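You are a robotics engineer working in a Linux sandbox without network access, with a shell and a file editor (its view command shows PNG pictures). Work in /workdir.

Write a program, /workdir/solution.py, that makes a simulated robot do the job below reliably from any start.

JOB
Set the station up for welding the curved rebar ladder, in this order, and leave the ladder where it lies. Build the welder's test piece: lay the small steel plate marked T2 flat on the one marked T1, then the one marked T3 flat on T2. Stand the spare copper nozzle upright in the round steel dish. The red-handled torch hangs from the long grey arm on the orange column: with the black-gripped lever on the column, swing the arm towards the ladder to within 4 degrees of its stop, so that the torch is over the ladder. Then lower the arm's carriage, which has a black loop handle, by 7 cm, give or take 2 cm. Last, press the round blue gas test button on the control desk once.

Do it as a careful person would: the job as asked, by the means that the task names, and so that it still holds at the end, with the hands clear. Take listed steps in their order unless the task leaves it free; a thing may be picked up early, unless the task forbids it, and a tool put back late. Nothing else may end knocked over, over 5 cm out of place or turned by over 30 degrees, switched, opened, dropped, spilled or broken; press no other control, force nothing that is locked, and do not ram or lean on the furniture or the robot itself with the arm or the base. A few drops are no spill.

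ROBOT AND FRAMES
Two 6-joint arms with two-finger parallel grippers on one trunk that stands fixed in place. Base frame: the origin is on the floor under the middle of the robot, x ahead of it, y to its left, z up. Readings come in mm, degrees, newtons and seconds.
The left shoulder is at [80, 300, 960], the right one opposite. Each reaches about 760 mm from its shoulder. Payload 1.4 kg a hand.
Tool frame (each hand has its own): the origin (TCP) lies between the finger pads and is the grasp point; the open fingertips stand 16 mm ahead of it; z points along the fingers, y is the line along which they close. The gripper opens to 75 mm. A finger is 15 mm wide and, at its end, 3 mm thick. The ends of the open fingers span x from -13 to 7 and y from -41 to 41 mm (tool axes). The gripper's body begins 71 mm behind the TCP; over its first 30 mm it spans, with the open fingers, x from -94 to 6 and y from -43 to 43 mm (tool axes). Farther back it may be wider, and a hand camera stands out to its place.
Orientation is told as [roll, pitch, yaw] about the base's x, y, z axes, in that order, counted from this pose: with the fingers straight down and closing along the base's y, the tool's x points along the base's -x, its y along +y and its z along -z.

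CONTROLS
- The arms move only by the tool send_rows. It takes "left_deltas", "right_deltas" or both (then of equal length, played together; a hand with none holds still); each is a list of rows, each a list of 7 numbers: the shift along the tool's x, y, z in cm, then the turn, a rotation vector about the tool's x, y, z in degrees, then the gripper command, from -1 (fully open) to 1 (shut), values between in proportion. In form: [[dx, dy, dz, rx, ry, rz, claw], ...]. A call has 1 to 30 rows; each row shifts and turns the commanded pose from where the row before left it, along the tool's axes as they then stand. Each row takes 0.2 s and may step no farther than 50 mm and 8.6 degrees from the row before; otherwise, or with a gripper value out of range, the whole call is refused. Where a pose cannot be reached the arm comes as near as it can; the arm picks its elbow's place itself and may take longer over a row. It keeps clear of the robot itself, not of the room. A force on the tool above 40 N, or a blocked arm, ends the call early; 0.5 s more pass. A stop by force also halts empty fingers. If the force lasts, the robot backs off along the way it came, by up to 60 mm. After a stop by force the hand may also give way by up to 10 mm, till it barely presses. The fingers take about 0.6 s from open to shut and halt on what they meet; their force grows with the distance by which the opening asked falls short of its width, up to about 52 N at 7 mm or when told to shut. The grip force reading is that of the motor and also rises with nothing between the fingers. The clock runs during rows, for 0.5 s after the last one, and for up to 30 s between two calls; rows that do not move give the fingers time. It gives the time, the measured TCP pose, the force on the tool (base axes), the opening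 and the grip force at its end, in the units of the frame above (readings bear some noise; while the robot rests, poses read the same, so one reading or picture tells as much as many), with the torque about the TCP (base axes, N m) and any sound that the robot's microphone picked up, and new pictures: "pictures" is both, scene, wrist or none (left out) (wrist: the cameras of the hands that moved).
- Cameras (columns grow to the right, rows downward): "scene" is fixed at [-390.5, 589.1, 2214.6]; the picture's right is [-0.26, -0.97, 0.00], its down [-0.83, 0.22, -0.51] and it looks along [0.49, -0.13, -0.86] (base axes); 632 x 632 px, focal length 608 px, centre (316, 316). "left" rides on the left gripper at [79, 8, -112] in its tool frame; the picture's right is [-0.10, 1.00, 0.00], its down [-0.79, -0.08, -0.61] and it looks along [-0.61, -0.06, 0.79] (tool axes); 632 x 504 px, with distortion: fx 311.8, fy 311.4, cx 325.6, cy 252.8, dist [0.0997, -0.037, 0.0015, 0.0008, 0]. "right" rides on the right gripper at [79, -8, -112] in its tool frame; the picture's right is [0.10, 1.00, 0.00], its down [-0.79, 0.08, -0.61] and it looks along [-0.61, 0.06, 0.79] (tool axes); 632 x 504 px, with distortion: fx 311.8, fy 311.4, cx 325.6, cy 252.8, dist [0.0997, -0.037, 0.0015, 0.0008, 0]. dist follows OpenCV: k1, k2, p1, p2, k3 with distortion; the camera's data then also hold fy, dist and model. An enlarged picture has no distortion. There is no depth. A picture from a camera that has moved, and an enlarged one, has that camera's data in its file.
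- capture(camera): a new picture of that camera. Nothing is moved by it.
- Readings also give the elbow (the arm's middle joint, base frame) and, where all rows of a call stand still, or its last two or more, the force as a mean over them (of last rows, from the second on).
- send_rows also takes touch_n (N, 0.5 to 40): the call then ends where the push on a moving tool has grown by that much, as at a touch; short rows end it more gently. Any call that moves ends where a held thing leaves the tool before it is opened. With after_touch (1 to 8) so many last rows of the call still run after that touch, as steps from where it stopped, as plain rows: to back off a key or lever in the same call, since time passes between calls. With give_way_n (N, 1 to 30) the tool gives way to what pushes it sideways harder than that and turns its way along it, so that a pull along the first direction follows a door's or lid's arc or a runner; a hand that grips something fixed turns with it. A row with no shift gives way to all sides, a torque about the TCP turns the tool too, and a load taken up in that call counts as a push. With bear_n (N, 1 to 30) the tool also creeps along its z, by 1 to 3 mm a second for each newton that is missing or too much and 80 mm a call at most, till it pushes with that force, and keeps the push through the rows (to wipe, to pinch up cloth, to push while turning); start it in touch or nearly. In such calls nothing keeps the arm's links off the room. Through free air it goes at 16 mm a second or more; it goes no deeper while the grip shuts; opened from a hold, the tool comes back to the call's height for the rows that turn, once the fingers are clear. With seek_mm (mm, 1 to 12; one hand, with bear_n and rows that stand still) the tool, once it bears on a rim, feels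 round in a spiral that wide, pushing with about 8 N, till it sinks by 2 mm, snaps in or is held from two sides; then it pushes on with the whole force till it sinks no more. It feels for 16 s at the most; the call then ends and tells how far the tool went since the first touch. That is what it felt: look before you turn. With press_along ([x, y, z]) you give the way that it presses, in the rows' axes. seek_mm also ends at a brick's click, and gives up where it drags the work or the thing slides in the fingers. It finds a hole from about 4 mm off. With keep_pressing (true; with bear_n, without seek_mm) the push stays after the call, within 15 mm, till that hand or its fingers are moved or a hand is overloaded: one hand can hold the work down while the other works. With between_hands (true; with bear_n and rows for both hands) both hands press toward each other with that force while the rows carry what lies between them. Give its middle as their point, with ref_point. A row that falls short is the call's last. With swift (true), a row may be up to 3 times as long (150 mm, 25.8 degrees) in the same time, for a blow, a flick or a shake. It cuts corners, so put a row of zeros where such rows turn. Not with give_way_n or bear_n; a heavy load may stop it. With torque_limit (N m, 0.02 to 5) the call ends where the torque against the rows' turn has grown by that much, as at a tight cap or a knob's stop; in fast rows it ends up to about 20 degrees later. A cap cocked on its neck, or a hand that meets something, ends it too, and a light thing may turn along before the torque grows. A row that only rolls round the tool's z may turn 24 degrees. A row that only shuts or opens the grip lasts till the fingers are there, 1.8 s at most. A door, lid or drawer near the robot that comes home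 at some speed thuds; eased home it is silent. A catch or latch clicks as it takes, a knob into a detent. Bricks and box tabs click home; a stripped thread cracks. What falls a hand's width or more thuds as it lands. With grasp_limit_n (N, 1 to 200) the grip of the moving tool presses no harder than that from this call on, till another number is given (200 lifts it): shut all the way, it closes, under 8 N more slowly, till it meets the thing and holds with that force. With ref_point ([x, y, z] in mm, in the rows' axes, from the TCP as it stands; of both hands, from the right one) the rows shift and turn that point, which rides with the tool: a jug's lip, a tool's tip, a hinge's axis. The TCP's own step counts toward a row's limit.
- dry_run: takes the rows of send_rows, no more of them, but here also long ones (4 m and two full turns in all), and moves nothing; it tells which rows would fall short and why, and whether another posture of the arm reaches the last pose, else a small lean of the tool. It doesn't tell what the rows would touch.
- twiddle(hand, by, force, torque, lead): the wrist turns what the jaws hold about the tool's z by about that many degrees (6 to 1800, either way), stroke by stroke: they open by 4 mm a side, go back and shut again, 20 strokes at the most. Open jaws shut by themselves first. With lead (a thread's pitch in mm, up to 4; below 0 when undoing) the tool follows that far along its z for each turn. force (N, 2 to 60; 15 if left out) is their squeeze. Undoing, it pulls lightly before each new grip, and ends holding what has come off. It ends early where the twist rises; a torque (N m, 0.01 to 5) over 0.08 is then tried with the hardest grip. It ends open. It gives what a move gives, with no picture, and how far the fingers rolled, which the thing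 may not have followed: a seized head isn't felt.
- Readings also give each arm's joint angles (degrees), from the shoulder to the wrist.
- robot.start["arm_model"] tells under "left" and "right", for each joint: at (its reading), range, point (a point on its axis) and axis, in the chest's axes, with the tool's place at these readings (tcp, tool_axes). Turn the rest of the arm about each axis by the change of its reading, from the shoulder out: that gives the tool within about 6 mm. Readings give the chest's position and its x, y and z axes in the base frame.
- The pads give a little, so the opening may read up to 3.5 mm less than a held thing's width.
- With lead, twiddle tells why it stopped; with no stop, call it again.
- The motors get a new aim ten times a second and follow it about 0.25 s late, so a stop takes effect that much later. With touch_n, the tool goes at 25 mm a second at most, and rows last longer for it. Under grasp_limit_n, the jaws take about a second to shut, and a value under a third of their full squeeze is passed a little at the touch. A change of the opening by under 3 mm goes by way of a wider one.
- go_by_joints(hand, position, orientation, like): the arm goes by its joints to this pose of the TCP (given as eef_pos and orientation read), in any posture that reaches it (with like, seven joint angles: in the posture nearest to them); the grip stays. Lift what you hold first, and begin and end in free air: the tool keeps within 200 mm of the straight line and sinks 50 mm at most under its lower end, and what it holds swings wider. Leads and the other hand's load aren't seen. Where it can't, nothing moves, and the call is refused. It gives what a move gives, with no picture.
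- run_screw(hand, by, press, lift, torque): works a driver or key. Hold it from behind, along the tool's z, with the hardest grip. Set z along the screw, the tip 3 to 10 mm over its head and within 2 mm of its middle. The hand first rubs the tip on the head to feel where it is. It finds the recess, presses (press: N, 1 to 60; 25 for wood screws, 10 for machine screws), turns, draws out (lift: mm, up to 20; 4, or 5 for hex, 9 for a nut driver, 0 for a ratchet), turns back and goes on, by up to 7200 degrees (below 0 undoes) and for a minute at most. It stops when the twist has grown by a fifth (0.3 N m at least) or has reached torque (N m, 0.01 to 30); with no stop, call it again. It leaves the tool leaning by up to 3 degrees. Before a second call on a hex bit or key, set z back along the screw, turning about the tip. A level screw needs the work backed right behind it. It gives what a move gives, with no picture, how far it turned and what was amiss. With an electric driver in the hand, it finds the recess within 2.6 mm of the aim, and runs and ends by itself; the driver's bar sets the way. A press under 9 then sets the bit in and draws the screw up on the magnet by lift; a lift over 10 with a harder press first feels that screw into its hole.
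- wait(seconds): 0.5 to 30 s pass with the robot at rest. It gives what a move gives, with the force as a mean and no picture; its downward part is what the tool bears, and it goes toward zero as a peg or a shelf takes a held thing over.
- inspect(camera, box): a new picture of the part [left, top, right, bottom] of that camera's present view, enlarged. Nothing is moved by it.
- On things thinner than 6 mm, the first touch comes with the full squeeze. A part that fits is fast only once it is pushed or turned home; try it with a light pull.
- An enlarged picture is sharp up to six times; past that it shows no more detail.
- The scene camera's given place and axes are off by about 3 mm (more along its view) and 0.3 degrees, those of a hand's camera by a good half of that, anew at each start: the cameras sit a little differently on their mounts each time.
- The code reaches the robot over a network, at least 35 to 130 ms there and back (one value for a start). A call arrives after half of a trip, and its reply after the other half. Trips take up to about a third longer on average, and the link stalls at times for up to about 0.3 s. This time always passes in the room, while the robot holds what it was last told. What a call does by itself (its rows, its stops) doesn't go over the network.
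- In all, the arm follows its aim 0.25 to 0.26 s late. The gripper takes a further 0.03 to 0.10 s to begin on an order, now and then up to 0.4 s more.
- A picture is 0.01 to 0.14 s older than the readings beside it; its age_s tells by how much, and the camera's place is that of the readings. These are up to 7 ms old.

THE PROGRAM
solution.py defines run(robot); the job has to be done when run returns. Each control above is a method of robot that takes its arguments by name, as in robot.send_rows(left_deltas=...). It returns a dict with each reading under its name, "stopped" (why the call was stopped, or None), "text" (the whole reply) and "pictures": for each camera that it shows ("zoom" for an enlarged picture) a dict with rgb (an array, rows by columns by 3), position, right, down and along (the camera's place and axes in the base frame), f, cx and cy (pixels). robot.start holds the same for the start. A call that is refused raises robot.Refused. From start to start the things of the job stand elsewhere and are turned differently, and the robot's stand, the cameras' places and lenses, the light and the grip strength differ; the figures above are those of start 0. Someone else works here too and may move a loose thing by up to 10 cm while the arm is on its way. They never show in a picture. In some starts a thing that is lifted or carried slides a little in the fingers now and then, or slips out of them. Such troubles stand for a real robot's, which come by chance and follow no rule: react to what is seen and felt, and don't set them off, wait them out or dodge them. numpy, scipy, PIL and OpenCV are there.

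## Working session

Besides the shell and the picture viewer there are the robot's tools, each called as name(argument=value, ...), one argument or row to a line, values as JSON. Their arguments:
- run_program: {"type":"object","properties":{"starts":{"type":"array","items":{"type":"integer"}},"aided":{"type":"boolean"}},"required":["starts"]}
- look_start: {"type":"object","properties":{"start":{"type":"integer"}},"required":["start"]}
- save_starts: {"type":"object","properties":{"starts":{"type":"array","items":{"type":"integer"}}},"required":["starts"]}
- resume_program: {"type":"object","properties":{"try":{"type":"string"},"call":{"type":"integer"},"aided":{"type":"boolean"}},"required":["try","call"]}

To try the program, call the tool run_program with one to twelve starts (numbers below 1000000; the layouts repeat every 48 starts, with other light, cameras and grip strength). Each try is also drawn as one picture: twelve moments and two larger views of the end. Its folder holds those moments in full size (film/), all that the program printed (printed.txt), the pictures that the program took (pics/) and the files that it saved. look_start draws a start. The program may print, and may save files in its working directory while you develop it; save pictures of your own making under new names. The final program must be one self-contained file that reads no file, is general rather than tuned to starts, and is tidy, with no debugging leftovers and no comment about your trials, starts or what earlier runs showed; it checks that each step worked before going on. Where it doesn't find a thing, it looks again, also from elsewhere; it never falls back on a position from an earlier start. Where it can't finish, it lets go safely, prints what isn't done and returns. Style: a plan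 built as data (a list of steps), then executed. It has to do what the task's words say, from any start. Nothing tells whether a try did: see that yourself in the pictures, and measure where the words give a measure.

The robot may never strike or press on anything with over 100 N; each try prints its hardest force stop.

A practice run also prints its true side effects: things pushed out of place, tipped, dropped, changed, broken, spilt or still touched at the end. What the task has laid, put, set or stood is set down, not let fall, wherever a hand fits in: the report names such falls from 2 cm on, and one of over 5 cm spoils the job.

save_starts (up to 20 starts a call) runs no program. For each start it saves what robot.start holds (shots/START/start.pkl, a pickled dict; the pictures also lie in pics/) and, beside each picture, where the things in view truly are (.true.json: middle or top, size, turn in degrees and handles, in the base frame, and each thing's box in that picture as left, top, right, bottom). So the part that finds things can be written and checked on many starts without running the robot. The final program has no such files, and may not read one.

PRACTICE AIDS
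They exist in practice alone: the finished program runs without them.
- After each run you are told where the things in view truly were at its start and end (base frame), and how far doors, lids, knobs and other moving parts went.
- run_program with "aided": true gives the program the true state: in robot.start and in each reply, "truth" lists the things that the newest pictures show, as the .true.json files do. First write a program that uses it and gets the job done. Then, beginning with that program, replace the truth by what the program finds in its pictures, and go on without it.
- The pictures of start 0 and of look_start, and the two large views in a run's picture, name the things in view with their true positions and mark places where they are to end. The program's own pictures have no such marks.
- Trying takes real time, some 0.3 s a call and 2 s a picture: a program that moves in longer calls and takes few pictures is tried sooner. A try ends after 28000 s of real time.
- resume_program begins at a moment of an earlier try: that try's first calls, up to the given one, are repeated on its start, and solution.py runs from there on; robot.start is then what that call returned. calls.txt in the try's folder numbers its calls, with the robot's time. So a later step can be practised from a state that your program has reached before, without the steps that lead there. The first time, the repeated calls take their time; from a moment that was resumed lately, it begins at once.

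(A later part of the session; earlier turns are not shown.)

```bash
cd /workdir && cat src/d_vision.py src/e_room.py
```

```text
# ---------------------------------------------------------------- flat tops as references

class Surface:
    """The marks on a flat top as the scene camera sees them; a hand's picture is located by them.

    What is darker than the share `shade` of the top's brightness counts as a thing lying on it.
    """

    def __init__(self, station, views, xs, ys, z, shade):
        x, y = np.meshgrid(np.arange(*xs), np.arange(*ys), indexing='ij')
        self.corner, self.shade = (xs[0], ys[0]), shade
        self.points = apply(station, np.dstack([x, y, np.full(x.shape, z)]))
        layers = [self.marks(view) for view in views]
        count = sum(bare.astype(np.float32) for _, bare in layers)
        self.image = sum(marks for marks, _ in layers) / np.maximum(count, 1)
        self.room = ndimage.distance_transform_edt(np.any([self.plain(view) for view in views], 0))

    def plain(self, view):
        """Where the view shows nothing lying on the top."""
        grey = np.exp(view.sample(view.grey, self.points)).clip(0, 255).astype(np.uint8)
        odd = (abs(np.log(grey + 1.0) - np.log(cv2.medianBlur(grey, 61) + 1.0)) > 0.2).astype(np.uint8)
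        parts, _ = ndimage.label(cv2.dilate(odd, np.ones((7, 7))))
        return view.sees(self.points) & (grey > 70) & ((parts == 0) | (np.bincount(parts.ravel())[parts] < 900))

    def bare_around(self, x, y):
        """How far the top is bare around these places of the station's frame."""
        return self.room[(x - self.corner[0]).astype(int), (y - self.corner[1]).astype(int)]

    def marks(self, view):
        """The top's fine contrast in the view, and where it is seen bare."""
        seen = view.sees(self.points)
        grey = view.sample(blur(view.rgb[..., 1:].mean(2), 0.6), self.points)
        level = np.percentile(grey[seen], 60) if seen.any() else 255
        bare = cv2.erode((seen & (grey > self.shade * level)).astype(np.uint8), np.ones((7, 7))).astype(np.float32)
        fine, coarse = (blur(np.log(grey + 5) * bare, s) / (blur(bare, s) + 1e-6) for s in (1.2, 7))
        return np.clip(fine - coarse, -0.05, 0.05) * bare, bare > 0

    def match(self, view, search):
        """Pairs of points and pixels that show the same marks and agree with each other."""
        half, pad = 22, 22 + search
        marks, bare = self.marks(view)
        image = np.pad(self.image, pad)
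        cells, moves = [], []
        for i, j in zip(*grid(np.arange(half, bare.shape[0] - half, 16), np.arange(half, bare.shape[1] - half, 16))):
            patch = np.s_[i - half:i + half, j - half:j + half]
            sight = view.eye - self.points[i, j]
            if length(sight) > 560 or sight[2] < 0.3 * length(sight) or bare[patch].mean() < 0.85:
                continue
            fit = cv2.matchTemplate(image[i:i + 2 * pad, j:j + 2 * pad], marks[patch], cv2.TM_CCOEFF_NORMED)
            a, b = np.unravel_index(fit.argmax(), fit.shape)
            if fit[a, b] > 0.45 and 0 < a < 2 * search and 0 < b < 2 * search:
                cells.append((i, j))
                moves.append((a + vertex(*fit[a - 1:a + 2, b]) - search, b + vertex(*fit[a, b - 1:b + 2]) - search))
        if len(cells) < 10:
            return None
        cells, moves = np.array(cells), np.array(moves)
        _, agree = cv2.findHomography(np.float32(cells), np.float32(cells + moves), cv2.RANSAC, 1 + search / 40)
        agree = np.zeros(len(cells), bool) if agree is None else agree.ravel() > 0
        if agree.sum() < (10 if search < 30 else 16):
            return None
        seen = self.points[tuple(cells[agree].T)]
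        steps = np.array([self.points[1, 0], self.points[0, 1]]) - self.points[0, 0]
        return seen + moves[agree] @ steps, view.project(seen)

    def locate(self, arm, view):
        """Improve the arm's calibration and the view's pose; False if the marks are not recognised."""
        doubt = arm.doubt + np.diag(PLAY ** 2)
        for searches in ([(12, 4)] if arm.calibrated else []) + [(75, 10, 4)]:
            for search in searches:
                pairs = self.match(view, search)
                if pairs is None:
                    break
                learnt = arm.learn(lambda pose: (view.project(pairs[0], pose) - pairs[1]).ravel(), doubt)
                view.pose = arm.camera_pose(learnt[0])
            if pairs is not None and np.median(length(view.project(pairs[0]) - pairs[1])) < 1.2:
                (arm.error, arm.doubt), arm.calibrated = learnt, True
                return True
            view.pose = arm.camera_pose()
        return False


def vertex(before, top, after):
    """Where between three samples their parabola peaks."""
    return np.clip(0.5 * (before - after) / np.minimum(before - 2 * top + after, -1e-9), -0.5, 0.5)


# ---------------------------------------------------------------- fitting outlines

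Fit = namedtuple('Fit', 'pose support shown')


def motions(x=0, y=0, z=0, roll=0, pitch=0, yaw=0):
    """The ways in which a thing may lie off its supposed pose, each as large as is to be expected."""
    sizes = np.array([x, y, z, roll, pitch, yaw], float)
    return np.diag(sizes)[sizes > 0]


def stretch(start, end, dark_left):
    """Samples (point, tangent, flag) along an edge; the flag tells that its left is the darker side."""
    start, end = np.array(start, float), np.array(end, float)
    count = max(int(length(end - start) / 3), 1)
    return [np.r_[start + (end - start) * (k + 0.5) / count, (end - start) / length(end - start), dark_left]
            for k in range(count)]


def fit_outline(view, outline, start, free, spans):
    """Move a thing by its `free` motions until its outline(pose, view) lies on the edges, searching `spans` mm."""
    pose, change = start, np.zeros(len(free))
    for span in spans:
        samples = np.array(outline(pose, view))
        points = apply(pose, samples[:, :3])
        shown = view.sees(points)
        if shown.sum() < 10:
            return Fit(pose, 0.0, 0.0)
        samples, pixels = samples[shown], view.project(points[shown])
        along = view.project(apply(pose, samples[:, :3] + samples[:, 3:6])) - pixels
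        right = np.c_[-along[:, 1], along[:, 0]] / (length(along)[:, None] + 1e-9)
        reach = max(span / view.grain(place_of(pose)), 2.5)
        steps = np.arange(-round(2 * reach) - 2, round(2 * reach) + 3) / 2
        across = (pixels[:, None] + steps[:, None] * right[:, None]).astype(np.float32)
        profile = cv2.remap(view.grey, across, None, cv2.INTER_LINEAR, borderMode=cv2.BORDER_REPLICATE)
        slope = np.gradient(np.exp(profile), axis=1) * 2 / np.exp(ndimage.uniform_filter1d(profile, 21, axis=1))
        slope = np.where(samples[:, 6:] > 0, slope, abs(slope))
        best = (np.tanh(slope / 0.3) * (1 - 0.5 * (steps / steps[-1]) ** 2))[:, 1:-1].argmax(1) + 1
        around = [slope[np.arange(len(best)), best + k] for k in (-1, 0, 1)]
        target, strength = steps[best] + vertex(*around) / 2, ramp(around[1], 0.006, 0.03)

        def misses(change):
            moved = apply(start @ from_vector(change @ free), samples[:, :3])
            return ((view.project(moved) - pixels) * right).sum(1) - target

        def residuals(change):
            off = misses(change) * strength / max(reach / 4, 0.7)
            return np.r_[np.sign(off) * np.sqrt(np.log1p(off * off)), 2 * change]

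        change = least_squares(residuals, change, max_nfev=15).x
        support = np.mean(strength * (abs(misses(change)) < max(1.2, 0.4 * reach)))
        pose = start @ from_vector(change @ free)
    return Fit(pose, support, shown.mean())


def best_of(fits):
    return max((fit for fit in fits if fit), key=lambda fit: fit.support, default=None)


def patch_of_table(centre, reach, z, cell):
    """A square grid of points at height z."""
    steps = np.arange(-reach, reach + cell, cell)
    x, y = np.meshgrid(centre[0] + steps, centre[1] + steps, indexing='ij')
    return np.dstack([x, y, np.full(x.shape, z)])


def search_outline(view, samples, centre, reach, z, yaws, count):
    """The best `count` poses, within reach of the centre, for a level outline at height z."""
    cell, border = 2.0, int(length(samples[:, :2]).max() / 2) + 2
    points = patch_of_table(centre, reach + border * cell, z, cell)
    steep = view.eye[2] - z > 0.27 * length(view.eye - points)
    seen = cv2.erode((view.sees(points) & steep).astype(np.uint8), np.ones((3, 3))) > 0
    image = blur(view.sample(blur(view.grey, max(0.8 / view.grain(np.r_[centre[:2], z]), 0.3)), points), 0.6)
    down, right = np.gradient(image)
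    size = len(points) - 2 * border
    best, best_yaw = np.zeros((size, size), np.float32), np.zeros((size, size))
    layers = {}
    for yaw in yaws:
        turned = turn('z', yaw)
        total = np.zeros((size, size), np.float32)
        for point, tangent in zip(apply(turned, samples[:, :3]), apply(turned, samples[:, 3:6])):
            heading = round(np.degrees(np.arctan2(tangent[1], tangent[0])) / 6) % 30
            if heading not in layers:
                c, s = np.cos(np.radians(6 * heading)), np.sin(np.radians(6 * heading))
                contrast = np.maximum(abs(s * down - c * right) - abs(c * down + s * right), 0)
                layers[heading] = np.where(seen, np.tanh(contrast / 0.05), 0.3).astype(np.float32)
            i, j = np.round(point[:2] / cell).astype(int) + border
            total += layers[heading][i:i + size, j:j + size]
        best_yaw[total > best] = yaw
        best = np.maximum(best, total)
    peaks = np.argwhere((best == ndimage.maximum_filter(best, 9)) & (best > 0.38 * len(samples)))
    peaks = sorted(peaks, key=lambda p: -best[tuple(p)])[:count]
    return [flat(*points[i + border, j + border], best_yaw[i, j]) for i, j in peaks]


# ---------------------------------------------------------------- the plates
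# A plate's frame lies in the middle of its underside, x along its length.

PLATE, BEVEL = np.array([69.8, 44.8, 10.0]), np.array([0, 0, 0.6])
PLATE_CORNERS = np.array([(x * PLATE[0] / 2, y * PLATE[1] / 2, z) for z in (0, PLATE[2])
                          for x, y in ((-1, -1), (1, -1), (1, 1), (-1, 1))])
PLATE_BODY = np.r_[np.column_stack(grid(np.linspace(-35, 35, 5), (-22.5, 0, 22.5), [0])), PLATE_CORNERS[4:]]
PROPPED = np.r_[turn('x', [-28, -14, 14, 28]), turn('y', [-18, -9, 9, 18])]
LETTER_T = [[(-29.7, 13), (-20.3, 13)], [(-25, 13), (-25, 1.4)]]
DIGITS = {
    'T1': [[(-16.5, 11), (-13, 13), (-13, 1.4)], [(-16.5, 1.4), (-9.4, 1.4)]],
    'T2': [[(-16.5, 10.6), (-15.3, 12.6), (-13, 13.1), (-10.8, 12.4), (-10, 10.3), (-11, 8), (-15.5, 3.8),
            (-16.7, 1.4), (-9.6, 1.4)]],
    'T3': [[(-16.5, 10.8), (-15, 12.7), (-13, 13.1), (-10.8, 12.4), (-10.1, 10.5), (-11.2, 8.2), (-14, 7.5),
            (-11, 6.8), (-9.8, 4.5), (-10.8, 2), (-13.2, 1.2), (-15.6, 2), (-16.8, 3.8)]],
}
Sighting = namedtuple('Sighting', 'fit mark')


def plate_outline(pose, view):
    eye = apply(inverse(pose), [view.eye])[0]
    low, high, samples = PLATE_CORNERS[:4], PLATE_CORNERS[4:], []
    outward = np.array([(0, -1, 0), (1, 0, 0), (0, 1, 0), (-1, 0, 0)])
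    facing = (outward * (eye - low)).sum(1) / length(eye) > 0.3 * view.grain(place_of(pose))
    for a, b in ((0, 1), (1, 2), (2, 3), (3, 0)):
        if facing[a]:
            samples += stretch(low[a], low[b], True) + stretch(high[b] - BEVEL, high[a] - BEVEL, True)
        else:
            samples += stretch(high[a], high[b], False)
        if facing[a] != facing[b]:
            samples += 2 * stretch(low[b], high[b], False)
    return samples


def top_outline(pose=None, view=None):
    return [sample for k in range(4) for sample in stretch(PLATE_CORNERS[4 + k], PLATE_CORNERS[4 + (k + 1) % 4], False)]


def read_mark(view, pose):
    """The mark on the plate at this pose, or None where it cannot be read."""
    x, y = np.meshgrid(np.arange(-34, -4, 0.5), np.arange(-3.5, 18, 0.5))
    sigma = np.hypot(0.8, 1.6 * view.grain(place_of(pose)))

    def drawn(strokes):
        image = np.zeros((4 * x.shape[0], 4 * x.shape[1]), np.float32)
        cv2.polylines(image, [np.int32((np.array(s) - (-34.25, -3.75)) * 8) for s in strokes], False, 1, 20)
        return blur(cv2.resize(image, x.shape[::-1], interpolation=cv2.INTER_AREA), sigma)[4:-4, 4:-4]

    readings = []
    for end in (0, 180):
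        points = apply(pose @ turn('z', end), np.dstack([x, y, np.full(x.shape, PLATE[2])]))
        if view.sees(points).mean() > 0.9:
            image = view.sample(np.log(view.rgb[..., :2].mean(2, dtype=np.float32) + 12), points)
            image = image - blur(cv2.morphologyEx(image, cv2.MORPH_OPEN, np.ones((13, 13))), 2)
            readings += [(cv2.matchTemplate(image, drawn(LETTER_T + digit), cv2.TM_CCOEFF_NORMED).max(), mark)
                         for mark, digit in DIGITS.items()]
    readings.sort(reverse=True)
    return readings[0][1] if readings and readings[0][0] > max(0.75, readings[1][0] + 0.04) else None


def find_plates(view, centre, reach, z=TABLE_Z, tilted=False):
    """The plates seen at height z within reach of the centre, lying flat or with an edge up on something."""
    top, found = np.array(top_outline()) - (0, 0, PLATE[2], 0, 0, 0, 0), []
    free = motions(20, 20, 20, 20, 20, 20) if tilted else motions(x=20, y=20, yaw=20)
    attitudes = shift(z=-PLATE[2]) @ (PROPPED if tilted else np.eye(4)[None])
    for level in search_outline(view, top[::2], centre, reach, z + PLATE[2], np.arange(0, 180, 4), 4 if tilted else 8):
        fit = best_of(fit_outline(view, outline_for('T1', pose), pose, free, (5, 3, 1.5)) for pose in level @ attitudes)
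        if fit.support > 0.5 and fit.shown > 0.55:
            mark = read_mark(view, fit.pose)
            if mark or fit.support > 0.8:
                found.append(Sighting(fit, mark))
    found.sort(key=lambda seen: -seen.fit.support - bool(seen.mark))
    return [seen for k, seen in enumerate(found) if all(apart(seen.fit.pose, f.fit.pose) > 35 for f in found[:k])]


# ---------------------------------------------------------------- the nozzle and the dish
# Their frames lie in the middle of their feet.

def ring(radius, z, count=16):
    return place_of(turn('z', np.arange(count) * 360 / count) @ shift(radius, 0, z))


NOZZLE_RADIUS, NOZZLE_HEIGHT = 12.25, 73.0
NOZZLE = np.r_[ring(NOZZLE_RADIUS, 0), ring(NOZZLE_RADIUS, 47), ring(10, NOZZLE_HEIGHT)]
NOZZLE_MIDDLE = shift(z=NOZZLE_HEIGHT / 2)
LYING = shift(z=NOZZLE_RADIUS) @ turn('y', 90) @ inverse(NOZZLE_MIDDLE)
DISH_RADIUS, DISH_HEIGHT, DISH_FLOOR, DISH_FLOOR_RADIUS = 73.5, 42.0, 14.0, 60.0


def nozzle_outline(pose, view):
    hull = cv2.convexHull(view.project(apply(pose, NOZZLE)).astype(np.float32), returnPoints=False).ravel()
    return [sample for a, b in zip(hull, np.roll(hull, -1)) for sample in stretch(NOZZLE[a], NOZZLE[b], False)]


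def dish_outline(pose=None, view=None):
    rim = ring(DISH_RADIUS, DISH_HEIGHT, 80)
    return [sample for a, b in zip(rim, np.roll(rim, -1, 0)) for sample in stretch(a, b, False)]


def dish_wall(pose, view):
    """The pieces of the dish's wall that stand between the camera and its floor."""
    rim, foot = (apply(pose, ring(radius, z, 24)) for radius, z in ((DISH_RADIUS, DISH_HEIGHT), (DISH_FLOOR_RADIUS, 0)))
    pieces = np.stack([rim, foot, np.roll(rim, 1, 0), np.roll(foot, 1, 0)], 1)
    return pieces[(pieces.mean(1) - place_of(pose))[:, :2] @ (view.eye - place_of(pose))[:2] > 0]


def copper_match(view, copper, poses):
    """For nozzle poses close to each other: how much more copper shows inside the outline than around it."""
    middle = place_of(NOZZLE_MIDDLE)
    spokes = np.array(nozzle_outline(poses[len(poses) // 2], view))[:, :3] - middle
    inside, around = (view.sample(copper, points).mean(-1) / np.maximum(view.sees(points).mean(-1), 0.5)
                      for points in (apply(poses, middle + spokes * scale) for scale in ((0.65, 0.65, 0.85), (1.5, 1.5, 1.15))))
    return inside - around


def find_nozzle(view, centre, reach, z=TABLE_Z, lying=False):
    """The nozzle standing or lying on a floor at height z within reach of the centre, or None."""
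    copper = colour_maps(view)['copper']
    height = z + (NOZZLE_RADIUS if lying else NOZZLE_HEIGHT / 2)
    attitudes = turn('z', np.arange(0, 360, 15)) @ turn('y', 90) if lying else [np.eye(4)]
    free = motions(y=20, z=20, roll=20) if lying else motions(x=20, y=20)
    points = patch_of_table(centre, reach, height, 3)
    levels = [(0, 1)] if lying else [(-26, 0.25), (-8, 0.25), (10, 0.25), (28, 0.25), (55, -0.3)]
    blobs = blur(sum(weight * view.sample(copper, points + (0, 0, up)) for up, weight in levels), 2)
    peaks = np.argwhere((blobs == ndimage.maximum_filter(blobs, 17)) & (blobs > 0.25))
    found = []
    for peak in sorted(peaks, key=lambda p: -blobs[tuple(p)])[:10]:
        places = shift(*patch_of_table(points[tuple(peak)], 36, height, 3).reshape(-1, 3).T)
        poses = [places @ attitude @ inverse(NOZZLE_MIDDLE) for attitude in attitudes]
        scores = np.array([copper_match(view, copper, some) for some in poses])
        for k in np.argsort(-scores.max(1))[:4]:
            if scores[k].max() > 0.45:
                fit = fit_outline(view, nozzle_outline, poses[k][scores[k].argmax()], free, (4, 2, 1.2))
                found.append(fit._replace(support=(fit.support + copper_match(view, copper, fit.pose[None])[0]) / 2))
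    return best_of(fit for fit in found if fit.support > 0.58 and fit.shown > 0.45)


def find_dish(view, centre, reach):
    """The dish within reach of the centre, or None."""
    rim = np.array(dish_outline()) - (0, 0, DISH_HEIGHT, 0, 0, 0, 0)
    fits = [fit_outline(view, dish_outline, pose @ shift(z=-DISH_HEIGHT), motions(x=20, y=20), (6, 5))
            for pose in search_outline(view, rim, centre, reach, TABLE_Z + DISH_HEIGHT, [0], 3)]
    return best_of(fit for fit in fits if fit.support > 0.6 and fit.shown > 0.5)


def outline_for(name, pose):
    """The outline by which a resting thing is fitted; a stacked plate shows only its top for sure."""
    stacked = pose[2, 3] > TABLE_Z + 5 and is_level(pose)
    return {'nozzle': nozzle_outline, 'dish': dish_outline}.get(name, top_outline if stacked else plate_outline)


# ---------------------------------------------------------------- what is in the way

Solid = namedtuple('Solid', 'name frame half rounding')
Boom = namedtuple('Boom', 'swing handle_z')
BOOM_AT_STOP, SWING_RANGE, HANDLE_RANGE = -17.0, (0.0, 32.0), (1158.0, 1268.0)
LEVER_Z, LEVER_GRIP, LEVER_RADIUS = 1036.0, (188.0, 284.0), 13.5
HANDLE_OUT, HANDLE_RADIUS = 191.0, 9.0


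def block(name, frame, low, high, rounding=0.0):
    """A box between two corners of a frame; rounded fully, it is a rod or a ball."""
    low, high = np.array(low, float), np.array(high, float)
    return Solid(name, inverse(frame @ shift(*(low + high) / 2)), (high - low) / 2 - rounding, rounding)


def gap(solid, points):
    beyond = abs(apply(solid.frame, points)) - solid.half
    return length(np.maximum(beyond, 0)) + np.minimum(beyond.max(-1), 0) - solid.rounding


def fixed_solids(station):
    robot, box = np.eye(4), station @ flat(249, -142, 0, -21.6)
    return [block('robot', robot, (-80, -437, 0), (177, 437, 862)),
            block('robot', robot, (-85, -35, 800), (-15, 35, 1700), 35),
            block('robot', robot, (15, 255, 800), (105, 345, 985), 45),
            block('robot', robot, (15, -345, 800), (105, -255, 985), 45),
            block('table', station, (TABLE_FRONT, TABLE_RIGHT, 0), (2000, TABLE_LEFT, TABLE_Z)),
            block('table', station, (TABLE_CORNER, -2000, 0), (2000, -250, TABLE_Z)),
            block('brush', station, (305, -640, TABLE_Z), (420, -360, 942)),
            block('jig', station, (435, -830, TABLE_Z), (620, -725, 960)),
            block('ladder', station, (585, -1800, TABLE_Z), (2000, -250, 945)),
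            block('pinch box', box, (-5, -15, 0), (380, 105, 1100)),
            block('hose', station, (150, -200, 0), (270, -60, 1070), 20),
            block('column', station, (-62, -62, 0), (62, 62, 1600), 55),
            block('desk', station, (-674, -284, 0), (-110, -72, DESK_Z)),
            block('knobs', station, (-560, -172, DESK_Z), (-135, -116, 958)),
            block('panel', station, (-674, -105, DESK_Z), (-288, -60, 1065)),
            block('stop', station, (-650, -258, DESK_Z), (-590, -198, 980))]


def boom_frame(station, swing, z=0.0):
    """The frame that turns with the torch arm: x along it, the lever and the handle towards -y."""
    return station @ flat(0, 0, z, BOOM_AT_STOP + swing)


def boom_solids(station, swing, handle_z):
    hub, carriage = boom_frame(station, swing, LEVER_Z), boom_frame(station, swing, handle_z)
    return [block('lever', hub, (-14, -LEVER_GRIP[1], -14), (14, 0, 14), 14),
            block('handle', carriage, (-73, -HANDLE_OUT - 9, -9), (73, -130, 9), 9),
            block('boom', carriage, (-330, -139, -46), (1400, -50, 42)),
            block('feeder', carriage, (-340, -162, 66), (0, 0, 260))]


# ---------------------------------------------------------------- finding a way

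class Surroundings:
    """The solids around one arm, and ways between them."""

    def __init__(self, arm, solids, load=()):
        self.arm, self.solids, self.load = arm, solids, np.reshape(load, (-1, 3))

    def clearance(self, q, opening=None, touching=()):
        """Distance from the arm and its load to the nearest solid; the fingers may meet those named."""
        if len(q) > 1000:
            return np.concatenate([self.clearance(q[i:i + 1000], opening, touching) for i in range(0, len(q), 1000)])
        centres, radii = self.arm.spheres(q, self.arm.opening if opening is None else opening, self.load)
        low, high = centres.reshape(-1, 3).min(0), centres.reshape(-1, 3).max(0)
        nearest = np.full(q.shape[:-1], 100.0)
        for solid in self.solids:
            if gap(solid, [(low + high) / 2])[0] < length(high - low) / 2 + 150:
                gaps = gap(solid, centres) - radii
                if solid.name in touching:
                    gaps = np.where(radii > 0, gaps, 14 + 8 * gaps)
                nearest = np.minimum(nearest, gaps.min(-1))
        return np.where(self.arm.slack(q) >= 0, nearest, -100)

    def leg(self, start, end):
        """Joint angles along one leg: by the joints, or in a straight line when carrying."""
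        if len(self.load):
            return self.arm.joints_for(np.array(between(*self.arm.true_links(np.array([start, end]))[-1], 15)))
        return line(start, end, int(abs(end - start).max() / 2.5) + 2)[1:]

    def stations(self, q):
        """Postures near q, higher up or closer in, that a way may pass through."""
        pose = self.arm.true_links(q)[-1]
        inward = place_of(self.arm.base) - place_of(pose)
        inward = inward[:2] / length(inward[:2])
        ups, ins = grid((0, 30, 65) if len(self.load) else (0, 70, 150), (0, 70, 160))
        near = self.arm.joints_for(shift(inward[0] * ins, inward[1] * ins, ups)[1:] @ pose)
        raised = q - np.outer((3, 6), (0, 1, 0, 0, 0, 0))
        return np.r_[near, raised if len(self.load) else [np.r_[q[0], posture] for posture in FOLDED]]

    def route(self, goal, room):
        """Joint aims to the goal that keep `room` mm clear where they can."""
        if self.arm.slack(goal) < 0:
            raise Trouble(f'the {self.arm.side} hand cannot reach its goal')
        start = np.clip(self.arm.aim, JOINT_LOW + 0.01, JOINT_HIGH - 0.01)
        least = min(room / 2, self.clearance(np.array([start, goal])).min() - 1)

        def cost(a, b):
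            way = self.leg(a, b)
            clear = self.clearance(way)
            if clear.min() < least - room / 4:
                return np.inf
            places = place_of(self.arm.true_links(np.r_[[a], way])[-1])
            height = np.maximum(places[1:, 2] - places[0, 2].clip(max=TABLE_Z + 50), 0) if len(self.load) else 0
            steps = length(np.diff(places, axis=0)) + 2 * abs(b - a).max() / len(way)
            risk = 8 * np.maximum(1 - clear / room, 0) + 20 * np.maximum(least - clear, 0)
            return 30 + (steps * (1 + height / 25 + risk)).sum()

        if self.clearance(self.leg(start, goal)).min() > room / 2:
            return self.leg(start, goal)
        nodes = np.r_[self.stations(start), self.stations(goal)]
        nodes = np.r_[[start, goal], nodes[self.clearance(nodes) > least]]
        total, before, done = np.r_[0, np.full(len(nodes) - 1, np.inf)], {}, np.zeros(len(nodes), bool)
        while not done[1]:
            here = np.where(done, np.inf, total).argmin()
            if done[here] or np.isinf(total[here]):
                raise Trouble(f'there is no clear way for the {self.arm.side} arm')
            done[here] = True
            for there in np.flatnonzero(~done & (total > total[here] + 30) & (total[1] > total[here] + 30)):
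                through = total[here] + cost(nodes[here], nodes[there])
                if through < total[there]:
                    total[there], before[there] = through, here
        legs, here = [], 1
        while here:
            legs.insert(0, self.leg(nodes[before[here]], nodes[here]))
            here = before[here]
        return np.concatenate(legs)
```

```bash
cd /workdir && cat src/f_cell.py src/g_planning.py
```

```text
# ---------------------------------------------------------------- the robot at the station

PLATES = ('T1', 'T2', 'T3')
Load = namedtuple('Load', 'arm name held opening')
Pointing = namedtuple('Pointing', 'pose yaw lean roll distance')
THINGS = PLATES + ('nozzle', 'dish')
TILES = [(x, right + 230 * k, TABLE_Z) for x, right in ((160, -1340), (410, -1450)) for k in range(5)]
DESK_TILES = [(x, -200, DESK_Z) for x in (-250, -530)]


def solid_of(name, pose):
    if name == 'dish':
        return [block(name, pose @ turn('z', yaw), (61, -19, 0), (72, 19, DISH_HEIGHT)) for yaw in range(0, 360, 30)] + \
            [block('table', pose, (-48, -48, 0), (48, 48, DISH_FLOOR))]
    corners = NOZZLE if name == 'nozzle' else PLATE_CORNERS
    return [block(name, pose, corners.min(0), corners.max(0))]


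def pointing_at(arm, point, leans, rolls=(0,), distances=(0,)):
    """Hand poses whose fingers point at the point; yaw counts from straight out."""
    outward = point[:2] - place_of(arm.base)[:2]
    yaw, lean, roll, distance = grid((-60, -40, -20, 0, 20, 40, 60), leans, rolls, distances)
    heading = np.degrees(np.arctan2(outward[1], outward[0])) + yaw
    poses = shift(*point) @ turn('z', heading) @ turn('y', 180 - lean) @ flat(0, 0, -distance, roll)
    return Pointing(poses, yaw, lean, roll, distance)


class Cell:
    """What is known of the station and the things on it, and how the arms look and move there."""

    def __init__(self, robot):
        self.robot, self.arms = robot, [Arm(robot, 'left'), Arm(robot, 'right')]
        self.scene = View(robot.start['pictures']['scene'])
        self.station = self.table = self.desk = None
        self.places, self.hints, self.misses, self.parked = {}, [], [], set()
        self.unseen, self.handled, self.dropped = set(), set(), set()
        self.load = self.boom = self.handle_start = None
        self.handle_unseen = self.pressed = False

    def under(self, name, pose):
        """The plates that would bear the thing in this pose."""
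        return [other for other, place in self.places.items() if other in PLATES and other != name
                and place[2, 3] < pose[2, 3] - 5 and (abs(place_of(inverse(place) @ pose)[:2]) < PLATE[:2] / 2 + 4).all()]

    def floor_under(self, name, pose):
        return max((self.level_of(other) + PLATE[2] for other in self.under(name, pose)), default=TABLE_Z)

    def level_of(self, name):
        return TABLE_Z + PLATE[2] * round((self.places[name][2, 3] - TABLE_Z) / PLATE[2])

    def rests_on(self, name, base):
        """Whether the thing was last seen, or last put, upright and well within the base."""
        if name not in self.places or base not in self.places:
            return False
        on_base = inverse(self.places[base]) @ self.places[name]
        floor, leeway = (DISH_FLOOR, DISH_FLOOR_RADIUS - NOZZLE_RADIUS) if base == 'dish' else (PLATE[2], PLATE[:2] * 0.3)
        return abs(on_base[2, 3] - floor) < 4 and length(on_base[:2, 3] / leeway) < 1 and on_base[2, 2] > 0.99

    def on_top_of(self, name):
        return [other for other in PLATES if other in self.places and name in self.under(other, self.places[other])]

    def load_points(self, arm, slide=0):
        """Points that outline what the hand holds, in the tool frame; the nozzle may yet slide down this far."""
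        if not self.load or self.load.arm is not arm:
            return np.zeros((0, 3))
        if self.load.name in PLATES:
            return apply(self.load.held, PLATE_BODY)
        points = apply(self.load.held, NOZZLE[::2])
        return np.r_[points, points - slide * arm.true_pose()[2, :3]]

    # ---- moving

    def surroundings(self, arm, without=(), load=(), alone=False, boom=None):
        """What the arm has to keep clear of; `alone` leaves the other arm out."""
        boom = boom or self.boom
        booms = [boom] if boom else zip(*grid(np.linspace(*SWING_RANGE, 3), HANDLE_RANGE))
        solids = fixed_solids(self.station) + [solid for boom in booms for solid in boom_solids(self.station, *boom)]
        solids += [solid for name, pose in self.places.items() for solid in solid_of(name, pose)]
        for other in self.arms:
            if other is not arm and not alone:
                centres, radii = other.spheres(other.joints, other.opening)
                solids += [block('arm', shift(*c), [-r] * 3, [r] * 3, r) for c, r in zip(centres, radii + 15) if r > 25]
        return Surroundings(arm, [solid for solid in solids if solid.name not in without], load)

    def go(self, arm, goal):
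        """Take the arm to these joint angles through free air."""
        load = self.load_points(arm, slide=25)
        around = self.surroundings(arm, [self.load.name] if len(load) else (), load)
        way = around.route(goal, 25 if arm.calibrated else 60)
        self.parked.discard(arm)
        arm.send(way, 45)
        lag = to_vector(inverse(arm.aimed_pose()) @ arm.true_pose())
        if length(lag[:3]) > 45 or length(lag[3:]) > 10:
            arm.restart()
            raise Trouble(f'the {arm.side} arm fell short of its aim')

    def park(self, arm):
        """Fold the arm where it is clear of everything and hides least from the scene camera."""
        if arm in self.parked:
            return
        points = apply(self.station, np.column_stack(grid(np.arange(60, 460, 60), np.arange(-1420, -500, 60), 900)))
        q = np.array([np.r_[azimuth, posture] for azimuth in range(-120, 21, 10) for posture in FOLDED])
        centres, radii = arm.spheres(q, arm.opening)
        sights = (points - self.scene.eye) / length(points - self.scene.eye)[:, None]
        offsets = centres[:, radii > 25] - self.scene.eye
        aside = length(offsets)[..., None] ** 2 - (offsets @ sights.T) ** 2
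        hidden = (aside < (radii[radii > 25, None] + 30) ** 2).any(1).mean(1)
        cramped = np.maximum(90 - self.surroundings(arm, without=['robot']).clearance(q), 0)
        self.go(arm, q[np.argmin(400 * hidden + cramped + abs(q[:, 0] + 40) / 15)])
        self.parked.add(arm)

    # ---- looking

    def enlarged(self, centre, reach):
        """The scene camera's enlarged picture of a place, or None if it lies out of its view."""
        pixel, half = self.scene.project([centre])[0], reach / self.scene.grain(centre)
        size = self.scene.rgb.shape[0]
        if (pixel < -half / 2).any() or (pixel > size + half / 2).any():
            return None
        corner = np.clip(pixel - half, 0, size - 2 * half)
        box = [int(value) for value in np.r_[corner, corner + 2 * half]]
        return View(self.robot.inspect(camera='scene', box=box)['pictures']['zoom'])

    def view(self, arm):
        """A picture from the hand's camera, located by the marks on the table or on the desk."""
        view = arm.view()
        bare = self.beside_load(arm, view)
        view.located = self.table.locate(arm, bare) or self.desk.locate(arm, bare)
        view.pose = bare.pose
        return view

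    def beside_load(self, arm, view):
        points = apply(arm.true_pose(), self.load_points(arm))
        return view.without([points] if len(points) else [], 6)

    def views_of(self, arm, point, slant=42, near=140):
        """Pictures of a place from the hand's camera, each from another side, seen about `slant` off the vertical."""
        aims = pointing_at(arm, point, range(5, 120, 10), (-100, -65, 0, 65, 100), range(90, 420, 30))
        sights = place_of(aims.pose @ arm.mount) - point
        slants = np.degrees(np.arccos(sights[:, 2] / length(sights)))
        self.make_room_for(arm)
        for side, more_slant, farther in ((0, 0, 0), (40, 10, 50), (-40, -10, 90), (20, -15, 20), (-20, 15, 130)):
            cost = (abs(aims.distance - near - farther) + 4 * abs(slants - slant - more_slant)
                    + 1.5 * abs(aims.yaw - side) + abs(aims.roll) / 2)
            q = arm.joints_for(aims.pose[np.argsort(cost)])
            q = q[arm.slack(q) > 5][:600]
            usable = q[self.surroundings(arm).clearance(q) > (35 if arm.calibrated else 70)] if len(q) else q
            if len(usable):
                self.go(arm, usable[0])
                yield self.view(arm)

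    def sightings(self, view, names, centre, reach):
        """Fits of the named things that the view shows on the table near the centre."""
        found = self.spot_plates(view, names, centre, reach) if set(names) & set(PLATES) else {}
        if 'dish' in names:
            found['dish'] = find_dish(view, centre, reach)
        if 'nozzle' in names:
            found['nozzle'] = self.spot_nozzle(view, centre, reach)
        return {name: fit for name, fit in found.items() if name in names and fit and self.on_table(fit.pose)}

    def on_table(self, pose, margin=0):
        x, y, _ = place_of(inverse(self.station) @ pose)
        right = TABLE_RIGHT + margin if x < TABLE_CORNER + margin else -np.inf
        return TABLE_FRONT + margin < x < TABLE_BACK and right < y < TABLE_LEFT - margin

    def spot_plates(self, view, names, centre, reach):
        """The plates on the table or on each other; one that has been dropped may lie propped up."""
        found = {}
        top = max((self.level_of(name) + PLATE[2] * bool(self.unseen) for name in PLATES
                   if name in self.places and apart(self.places[name], shift(*centre)) < 1.5 * reach), default=TABLE_Z)
        for z in np.arange(TABLE_Z, top + 1, PLATE[2])[:3]:
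            for fit, mark in find_plates(view, centre, reach, z):
                if not mark:
                    self.hints.append(place_of(fit.pose))
                elif z == self.floor_under(mark, fit.pose):
                    found[mark] = fit
        if self.dropped & set(names):
            for fit, mark in find_plates(view, centre, reach, TABLE_Z + 8, tilted=True):
                lowest = apply(fit.pose, PLATE_CORNERS)[:, 2].min() - TABLE_Z
                if (mark in self.dropped and not is_level(fit.pose) and abs(lowest) < 6
                        and fit.support > (found[mark].support + 0.1 if mark in found else 0.6)):
                    found[mark] = fit._replace(pose=shift(*(view.eye - place_of(fit.pose)) * lowest / (TABLE_Z - view.eye[2])) @ fit.pose)
        return found

    def spot_nozzle(self, view, centre, reach):
        """The nozzle on the table or, once it has been handled, in the dish; it may then be lying."""
        dish, handled, fits = self.places.get('dish'), 'nozzle' in self.handled, []
        searches = [(centre, reach, TABLE_Z)]
        if dish is not None and handled and apart(dish, shift(*centre)) < reach + DISH_RADIUS:
            view = view.without(dish_wall(dish, view), 3)
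            searches.append((place_of(dish), 30, TABLE_Z + DISH_FLOOR))
        for (centre, reach, z), lying in itertools.product(searches, {False, handled}):
            fit = find_nozzle(view, centre, reach, z, lying)
            if fit:
                axis = apply(fit.pose, line((0, 0, 0), (0, 0, NOZZLE_HEIGHT), 5))
                out = np.array(np.inf) if dish is None else apart(shift(*axis.T), dish)
                if out.max() < DISH_FLOOR_RADIUS + 6 if z > TABLE_Z else out.min() > DISH_FLOOR_RADIUS:
                    fits.append(fit._replace(support=fit.support - 0.05 * lying))
        return best_of(fits)

    def take_note(self, names, *looks):
        """Note the best sighting of each thing in these (view, centre, reach); returns the names seen."""
        found = [self.sightings(view, names, centre, reach) for view, centre, reach in looks]
        seen = set().union(*found)
        self.places.update({name: best_of(fits.get(name) for fits in found).pose for name in seen})
        self.unseen -= seen
        return seen

    def survey(self, names=THINGS):
        """Clear the scene camera's view and note where it shows the things."""
        for arm in self.arms:
            self.park(arm)
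        looks = self.scene_looks(TILES)
        if self.table is None:
            views, desk_views = ([view for view, *_ in some] for some in (looks, self.scene_looks(DESK_TILES)))
            self.table = Surface(self.station, views, (TABLE_FRONT, TABLE_BACK), (TABLE_RIGHT, TABLE_LEFT), TABLE_Z, 0.55)
            self.desk = Surface(self.station, desk_views, DESK_X, DESK_Y, DESK_Z, 0)
        return self.take_note(names, *looks)

    def scene_looks(self, tiles):
        views = [(self.enlarged(centre, 230), centre, 150) for centre in apply(self.station, tiles)]
        return [look for look in views if look[0]]

    def leads(self, name):
        """Places worth a close look for the thing, the likeliest first."""
        if name in self.places:
            yield place_of(self.places[name])
        if name in self.survey([name]):
            yield place_of(self.places[name])
        self.places.pop(name, None)
        known = [place_of(pose) for pose in self.places.values()]
        for hint in list(self.hints) * (name in PLATES):
            if all(length(hint - place) > 40 for place in known):
                known.append(hint)
                yield hint
        yield from apply(self.station, TILES)

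    def find(self, name, arm=None):
        """Place the thing by a close look with a hand's camera; returns the arm that saw it."""
        if self.on_top_of(name):
            self.unseen.discard(name)
            return arm
        for point in self.leads(name):
            looker = self.arm_near(point, arm)
            for view in itertools.islice(self.views_of(looker, point), 2):
                if name in self.take_note([name], (view, point, 150)):
                    return looker
        raise Trouble(f'{name} is nowhere to be seen')

    def arm_near(self, point, favourite=None):
        return min(self.arms, key=lambda arm: length(point - place_of(arm.base)) - 250 * (arm is favourite))

    def make_room_for(self, arm):
        for other in self.arms:
            if other is not arm:
                self.park(other)

    def find_station(self):
        """Recognise the station; failing that, fold the arms out of the way and look with all cameras."""
        self.station = find_station([self.scene])
        for posture in FOLDED:
            if self.station is None:
                for arm in self.arms:
                    arm.send(line(arm.aim, np.r_[arm.aim[0], posture], 9)[1:], 30)
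                self.scene = View(self.robot.capture(camera='scene')['pictures']['scene'])
                self.station = find_station([self.scene] + [arm.view() for arm in self.arms])
        if self.station is None:
            raise Trouble('the station is not recognised')


# ---------------------------------------------------------------- choosing how to move a thing

Grips = namedtuple('Grips', 'tool opening cost')
Move = namedtuple('Move', 'cost arm turned tool opening spot')
Push = namedtuple('Push', 'cost arm first last')
TIP_GAP, PUSH_RUN_UP, PLATE_GYRATION = 1.5, 16.0, 35.0


def plate_grips():
    """Ways to pinch a plate by its sides or by its ends: the tool in the plate's frame."""
    opening, lean, back = grid((56, 66, FULL_OPENING), (-25, -10, 5, 20, 28, 35, 40, 44, 48, 51, 53.5, 57, 62, 68),
                               (0, 7, 14, 20, 25))
    by_ends = opening > PLATE[0]
    keep = ~by_ends | (back < 20)
    ahead = np.interp(lean, (-25, 0, 45, 68), (-9, -6, 2, 9))
    tool = turn('z', 90 * by_ends) @ shift(ahead - back, 0, TIP_GAP) @ tool_pose(0, lean)
    cost = abs(lean - 20) / 10 + np.maximum(lean - 51, 0) / 3 + back ** 2 / 50 + 6 * by_ends + 2 * (opening < 60)
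    return Grips(tool[keep], opening[keep], cost[keep])


def nozzle_grips():
    """Ways to pinch the nozzle: from above as it stands, and across as it lies."""
    lean, height = grid((-20, 0, 15, 30, 40, 48, 55, 60, 65, 70), (27, 38, 48))
    above = Grips(shift(np.interp(lean, (-20, 0, 50, 70), (-10, -7, 4, 9)), 0, height) @ tool_pose(0, lean),
                  np.full(len(lean), 60), abs(lean - 30) / 10 + (height - 27) ** 2 / 50)
    lean, height = grid((-110, -90, -70, -55, -40, 65, 70, 78, 90, 105, 120, 140), (36, 47))
    across = Grips(shift(z=height) @ turn('y', 180 - lean) @ shift(z=7) @ inverse(SHUT_TIP),
                   np.full(len(lean), 42), 10 + height / 10)
    return Grips(*map(np.concatenate, zip(above, across)))


def hovering(name, tool, laden):
    """Where the hand waits before it closes in on this pose, or after it leaves it."""
    up, back = [(26, 16), (26, 6), (30, 45), (45, 12)][2 * (name == 'nozzle') + laden]
    return shift(z=up) @ tool @ shift(z=-back)


def effort(cell, arm, name, poses, grips):
    """The cost of holding the thing at each pose (rows) by each grip (columns); infinite where it cannot be done."""
    tools = poses[:, None] @ grips.tool
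    q = arm.joints_for(np.stack([tools, hovering(name, tools, False), hovering(name, tools, True)], 2))
    slack = arm.slack(q).min(-1)
    around = cell.surroundings(arm, without=[name], alone=True)
    touching = ['table'] + cell.under(name, poses[0])
    cost = np.maximum(11 - slack, 0) / 2 + abs(q[..., 0, 4] - 90) / 20
    clear = np.zeros(slack.shape)
    for opening in np.unique(grips.opening):
        some = (slack > 1) & (grips.opening == opening)
        if some.any():
            widths = [opening] + [2 * NOZZLE_RADIUS] * (name == 'nozzle')
            clear[some] = np.min([around.clearance(q[some][:, :2], width, touching) for width in widths], (0, 2))
    for miss in cell.misses:
        off = inverse(miss) @ tools
        cost += 10 * ((length(place_of(off)) < 12) & (abs(off[..., 1, 1]) > 0.9))
    return np.where(clear > 3, cost + np.maximum(14 - clear, 0) / 2, np.inf)


def goals_on(cell, base):
    """Poses in which a thing may be set on the base, and how far each is from the best."""
    pose = cell.places[base]
    if base == 'dish':
        radius, heading, yaw = grid((0, 15, 30), range(0, 360, 45), range(0, 360, 10))
        keep = (radius > 0) | (heading == 0)
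        goals = shift(*place_of(pose)) @ turn('z', heading) @ flat(radius, 0, DISH_FLOOR, yaw - heading)
        return goals[keep], radius[keep] ** 2 / 100
    x, y, yaw = np.array([(x, y, yaw) for x, y in ((0, 0), (6, 0), (-6, 0), (0, 5), (0, -5))
                          for yaw in range(0, 360, 10)]).T
    return pose @ flat(x, y, PLATE[2], yaw), abs(wrap(yaw, 180)) ** 0.5 + np.hypot(x, y)


def free_spots(cell, name):
    """Places on the bare table where the thing may be put down for a while."""
    x, y = grid(np.arange(TABLE_FRONT + 38, 400, 20), np.arange(TABLE_RIGHT + 60, TABLE_LEFT - 60, 20))
    points = apply(cell.station, np.c_[x, y, np.full(len(x), TABLE_Z)])
    solids = cell.surroundings(None, without=[name, 'table'], alone=True).solids
    room = np.min([gap(solid, points + (0, 0, 5)) for solid in solids], 0)
    for other in set(cell.places) - {name}:
        room = np.minimum(room, apart(shift(*points.T), cell.places[other]) - (170 if other in cell.unseen else 0))
    return shift(*points[(room > 58) & (cell.table.bare_around(x, y) > 48)].T)


def goals_aside(cell, name, near, attitude=np.eye(4)):
    """Poses on free spots near a pose, and how far out of the way each is."""
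    spots = free_spots(cell, name)
    remote = apart(spots, near) / 25 + np.min([apart(spots, arm.base) for arm in cell.arms], 0) / 25
    chosen = np.argsort(remote)[:60:3]
    goals = spots[chosen, None] @ turn('z', np.arange(0, 360, 15)) @ attitude
    return goals.reshape(-1, 4, 4), np.repeat(remote[chosen] - remote.min(initial=np.inf), 24)


def plan_move(cell, name, goals, flaws):
    """The next move that brings the thing to one of the goals, or first to a free spot; None if there is none."""
    pose, grips = cell.places[name], nozzle_grips() if name == 'nozzle' else plate_grips()
    alike = pose @ turn('z', np.arange(0, 360, 10 if name == 'nozzle' else 180))
    taking, turned, laying, moves = {}, {}, {}, []

    def move(cost, arm, k, spot):
        return Move(cost, arm, inverse(pose) @ turned[arm][k], grips.tool[k], grips.opening[k], spot)

    for arm in cell.arms if len(goals) else ():
        costs = grips.cost + effort(cell, arm, name, alike, grips)
        taking[arm], turned[arm] = costs.min(0), alike[costs.argmin(0)]
        laying[arm] = (flaws[:, None] + effort(cell, arm, name, goals, grips)).min(0)
        moves.append(move((taking[arm] + laying[arm]).min(), arm, (taking[arm] + laying[arm]).argmin(), None))
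    if moves and min(move.cost for move in moves) > 28:
        spots = free_spots(cell, name)
        detours = (apart(spots, pose) + apart(spots, goals[0])) / 100
        attitudes = [np.eye(4)] + [LYING, LYING @ turn('z', 180)] * (name == 'nozzle' and not is_level(pose))
        for first, second, attitude in itertools.product(cell.arms, cell.arms, attitudes):
            if np.isinf(taking[first]).all() or np.isinf(laying[second]).all():
                continue
            far = np.maximum(apart(spots, first.base), apart(spots, second.base))
            for i in np.argsort(detours + np.maximum(far - 560, 0) / 15)[:24:3]:
                poses = spots[i] @ turn('z', np.arange(0, 360, 15)) @ attitude
                onward = onward_effort(cell, second, name, poses, grips._replace(cost=grips.cost + laying[second]))
                costs = 20 + detours[i] + taking[first] + effort(cell, first, name, poses, grips) + onward[:, None]
                j, k = np.unravel_index(costs.argmin(), costs.shape)
                moves.append(move(costs[j, k], first, k, poses[j]))
    return min((move for move in moves if np.isfinite(move.cost)), key=lambda move: move.cost, default=None)


def onward_effort(cell, arm, name, poses, grips):
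    """For poses turned all round on one spot: the least cost of taking the thing up again."""
    def least(some):
        return (grips.cost + effort(cell, arm, name, some, grips)).min(1)

    costs = least(poses)
    if not is_level(poses[0]):
        return np.minimum(costs, least(poses @ turn('z', 180)))
    return np.full(len(poses), costs.min()) if name == 'nozzle' else np.minimum(costs, np.roll(costs, len(poses) // 2))


def best_goal(cell, goals, flaws):
    """The pose for the load that suits the present hold best: a goal, at worst slightly tilted."""
    arm, name, held, opening = cell.load
    tilts = np.array([0, -4, 4, -8, 8])
    tools = inverse(held) @ pivot(tilts)
    sunk = np.minimum(apply(tools, finger_points(1, opening))[..., 2].min(1) - TIP_GAP, 0) * (name in PLATES)
    grips = Grips(shift(z=-sunk) @ tools, np.full(len(tilts), opening), 0)
    costs = flaws[:, None] + 2 * abs(tilts) + effort(cell, arm, name, goals, grips) if len(goals) else np.inf
    if np.isinf(costs).all():
        raise Trouble(f'{name} cannot be set down as it is held')
    i, k = np.unravel_index(costs.argmin(), costs.shape)
    return goals[i] @ tools[k] @ held


def taking_effort(cell, name, poses):
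    """The least cost of pinching a plate at each of these poses with either hand."""
    grips = plate_grips()
    return np.min([(grips.cost + effort(cell, arm, name, poses @ turn('z', end), grips)).min(1)
                   for arm in cell.arms for end in (0, 180)], 0)


def plate_pushes(pose):
    """Pushes against a plate's sides: their frames (x is the way), their lengths and where they leave the plate."""
    side, along, slant, way = grid((0, 90, 180, 270), (-0.7, -0.35, 0, 0.35, 0.7), (-25, 0, 25), (30, 55))
    depth, width = np.where(side % 180, PLATE[1::-1, None], PLATE[:2, None]) / 2
    frames = pose @ turn('z', side) @ flat(-depth, along * width, 0, slant)
    x, y, _ = place_of(inverse(frames) @ pose).T
    bearing, lever = np.arctan2(y, x), np.hypot(x, y)
    swung = 2 * np.arctan(np.tan(bearing / 2) * np.exp(way * lever / (lever ** 2 + PLATE_GYRATION ** 2)))
    return frames, way, frames @ flat(way, 0, 0, np.degrees(swung - bearing)) @ inverse(frames) @ pose


def push_by(cell, arm, name, frame, way):
    """The hand's best attitude for one push, with its cost; None if there is none."""
    aims = pointing_at(arm, place_of(frame @ shift(-PUSH_RUN_UP)), (10, 25, 35, *range(43, 66, 3)), range(-90, 91, 30))
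    tools = aims.pose @ inverse(SHUT_TIP)
    lowest = apply(tools, np.r_[finger_points(-1, 0), finger_points(1, 0)])[..., 2].min(1)
    firsts = shift(z=TABLE_Z + 3 - lowest) @ tools
    lasts = shift(*frame[:3, 0] * (PUSH_RUN_UP + way)) @ firsts
    q = arm.joints_for(np.array([firsts, lasts, shift(z=22) @ firsts]))
    slack = arm.slack(q).min(0)
    some = np.flatnonzero(slack > 1)
    if not len(some):
        return None
    clear = np.minimum(cell.surroundings(arm, alone=True).clearance(q[0, some], 0, ['table']),
                       cell.surroundings(arm, without=[name], alone=True).clearance(q[1, some], 0, ['table']))
    costs = (np.maximum(10 - slack, 0) / 2 + aims.lean / 10 + abs(aims.roll) / 30)[some] + 2 * np.maximum(8 - clear, 0)
    k = costs.argmin()
    return Push(costs[k], arm, firsts[some[k]], lasts[some[k]]) if clear[k] > 0 else None


def plan_push(cell, name):
    """The push with shut fingertips that makes a plate easiest to pinch."""
    pose = cell.places[name]
    frames, ways, ends = plate_pushes(pose)
    poses, solids = np.r_[ends, [pose]], cell.surroundings(None, without=[name, 'table'], alone=True).solids
    room = np.min([gap(solid, apply(shift(z=3) @ poses, PLATE_BODY)).min(-1) for solid in solids], 0)
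    remote = np.min([apart(poses, arm.base) for arm in cell.arms], 0)
    costs = np.minimum(taking_effort(cell, name, poses), 60) + remote / 3 - np.minimum(room, 40) / 2
    useful = (costs < costs[-1] - 3) & (room > min(room[-1], 15)) & [cell.on_table(end, 35) for end in poses]
    best = Push(np.inf, None, None, None)
    for i, arm in itertools.product(sorted(np.flatnonzero(useful), key=costs.__getitem__), cell.arms):
        push = push_by(cell, arm, name, frames[i], ways[i]) if costs[i] + 10 < best.cost else None
        if push and push.cost + costs[i] + ways[i] / 10 < best.cost:
            best = push._replace(cost=push.cost + costs[i] + ways[i] / 10)
    if best.arm is None:
        raise Trouble(f'{name} is out of reach')
    return best
```

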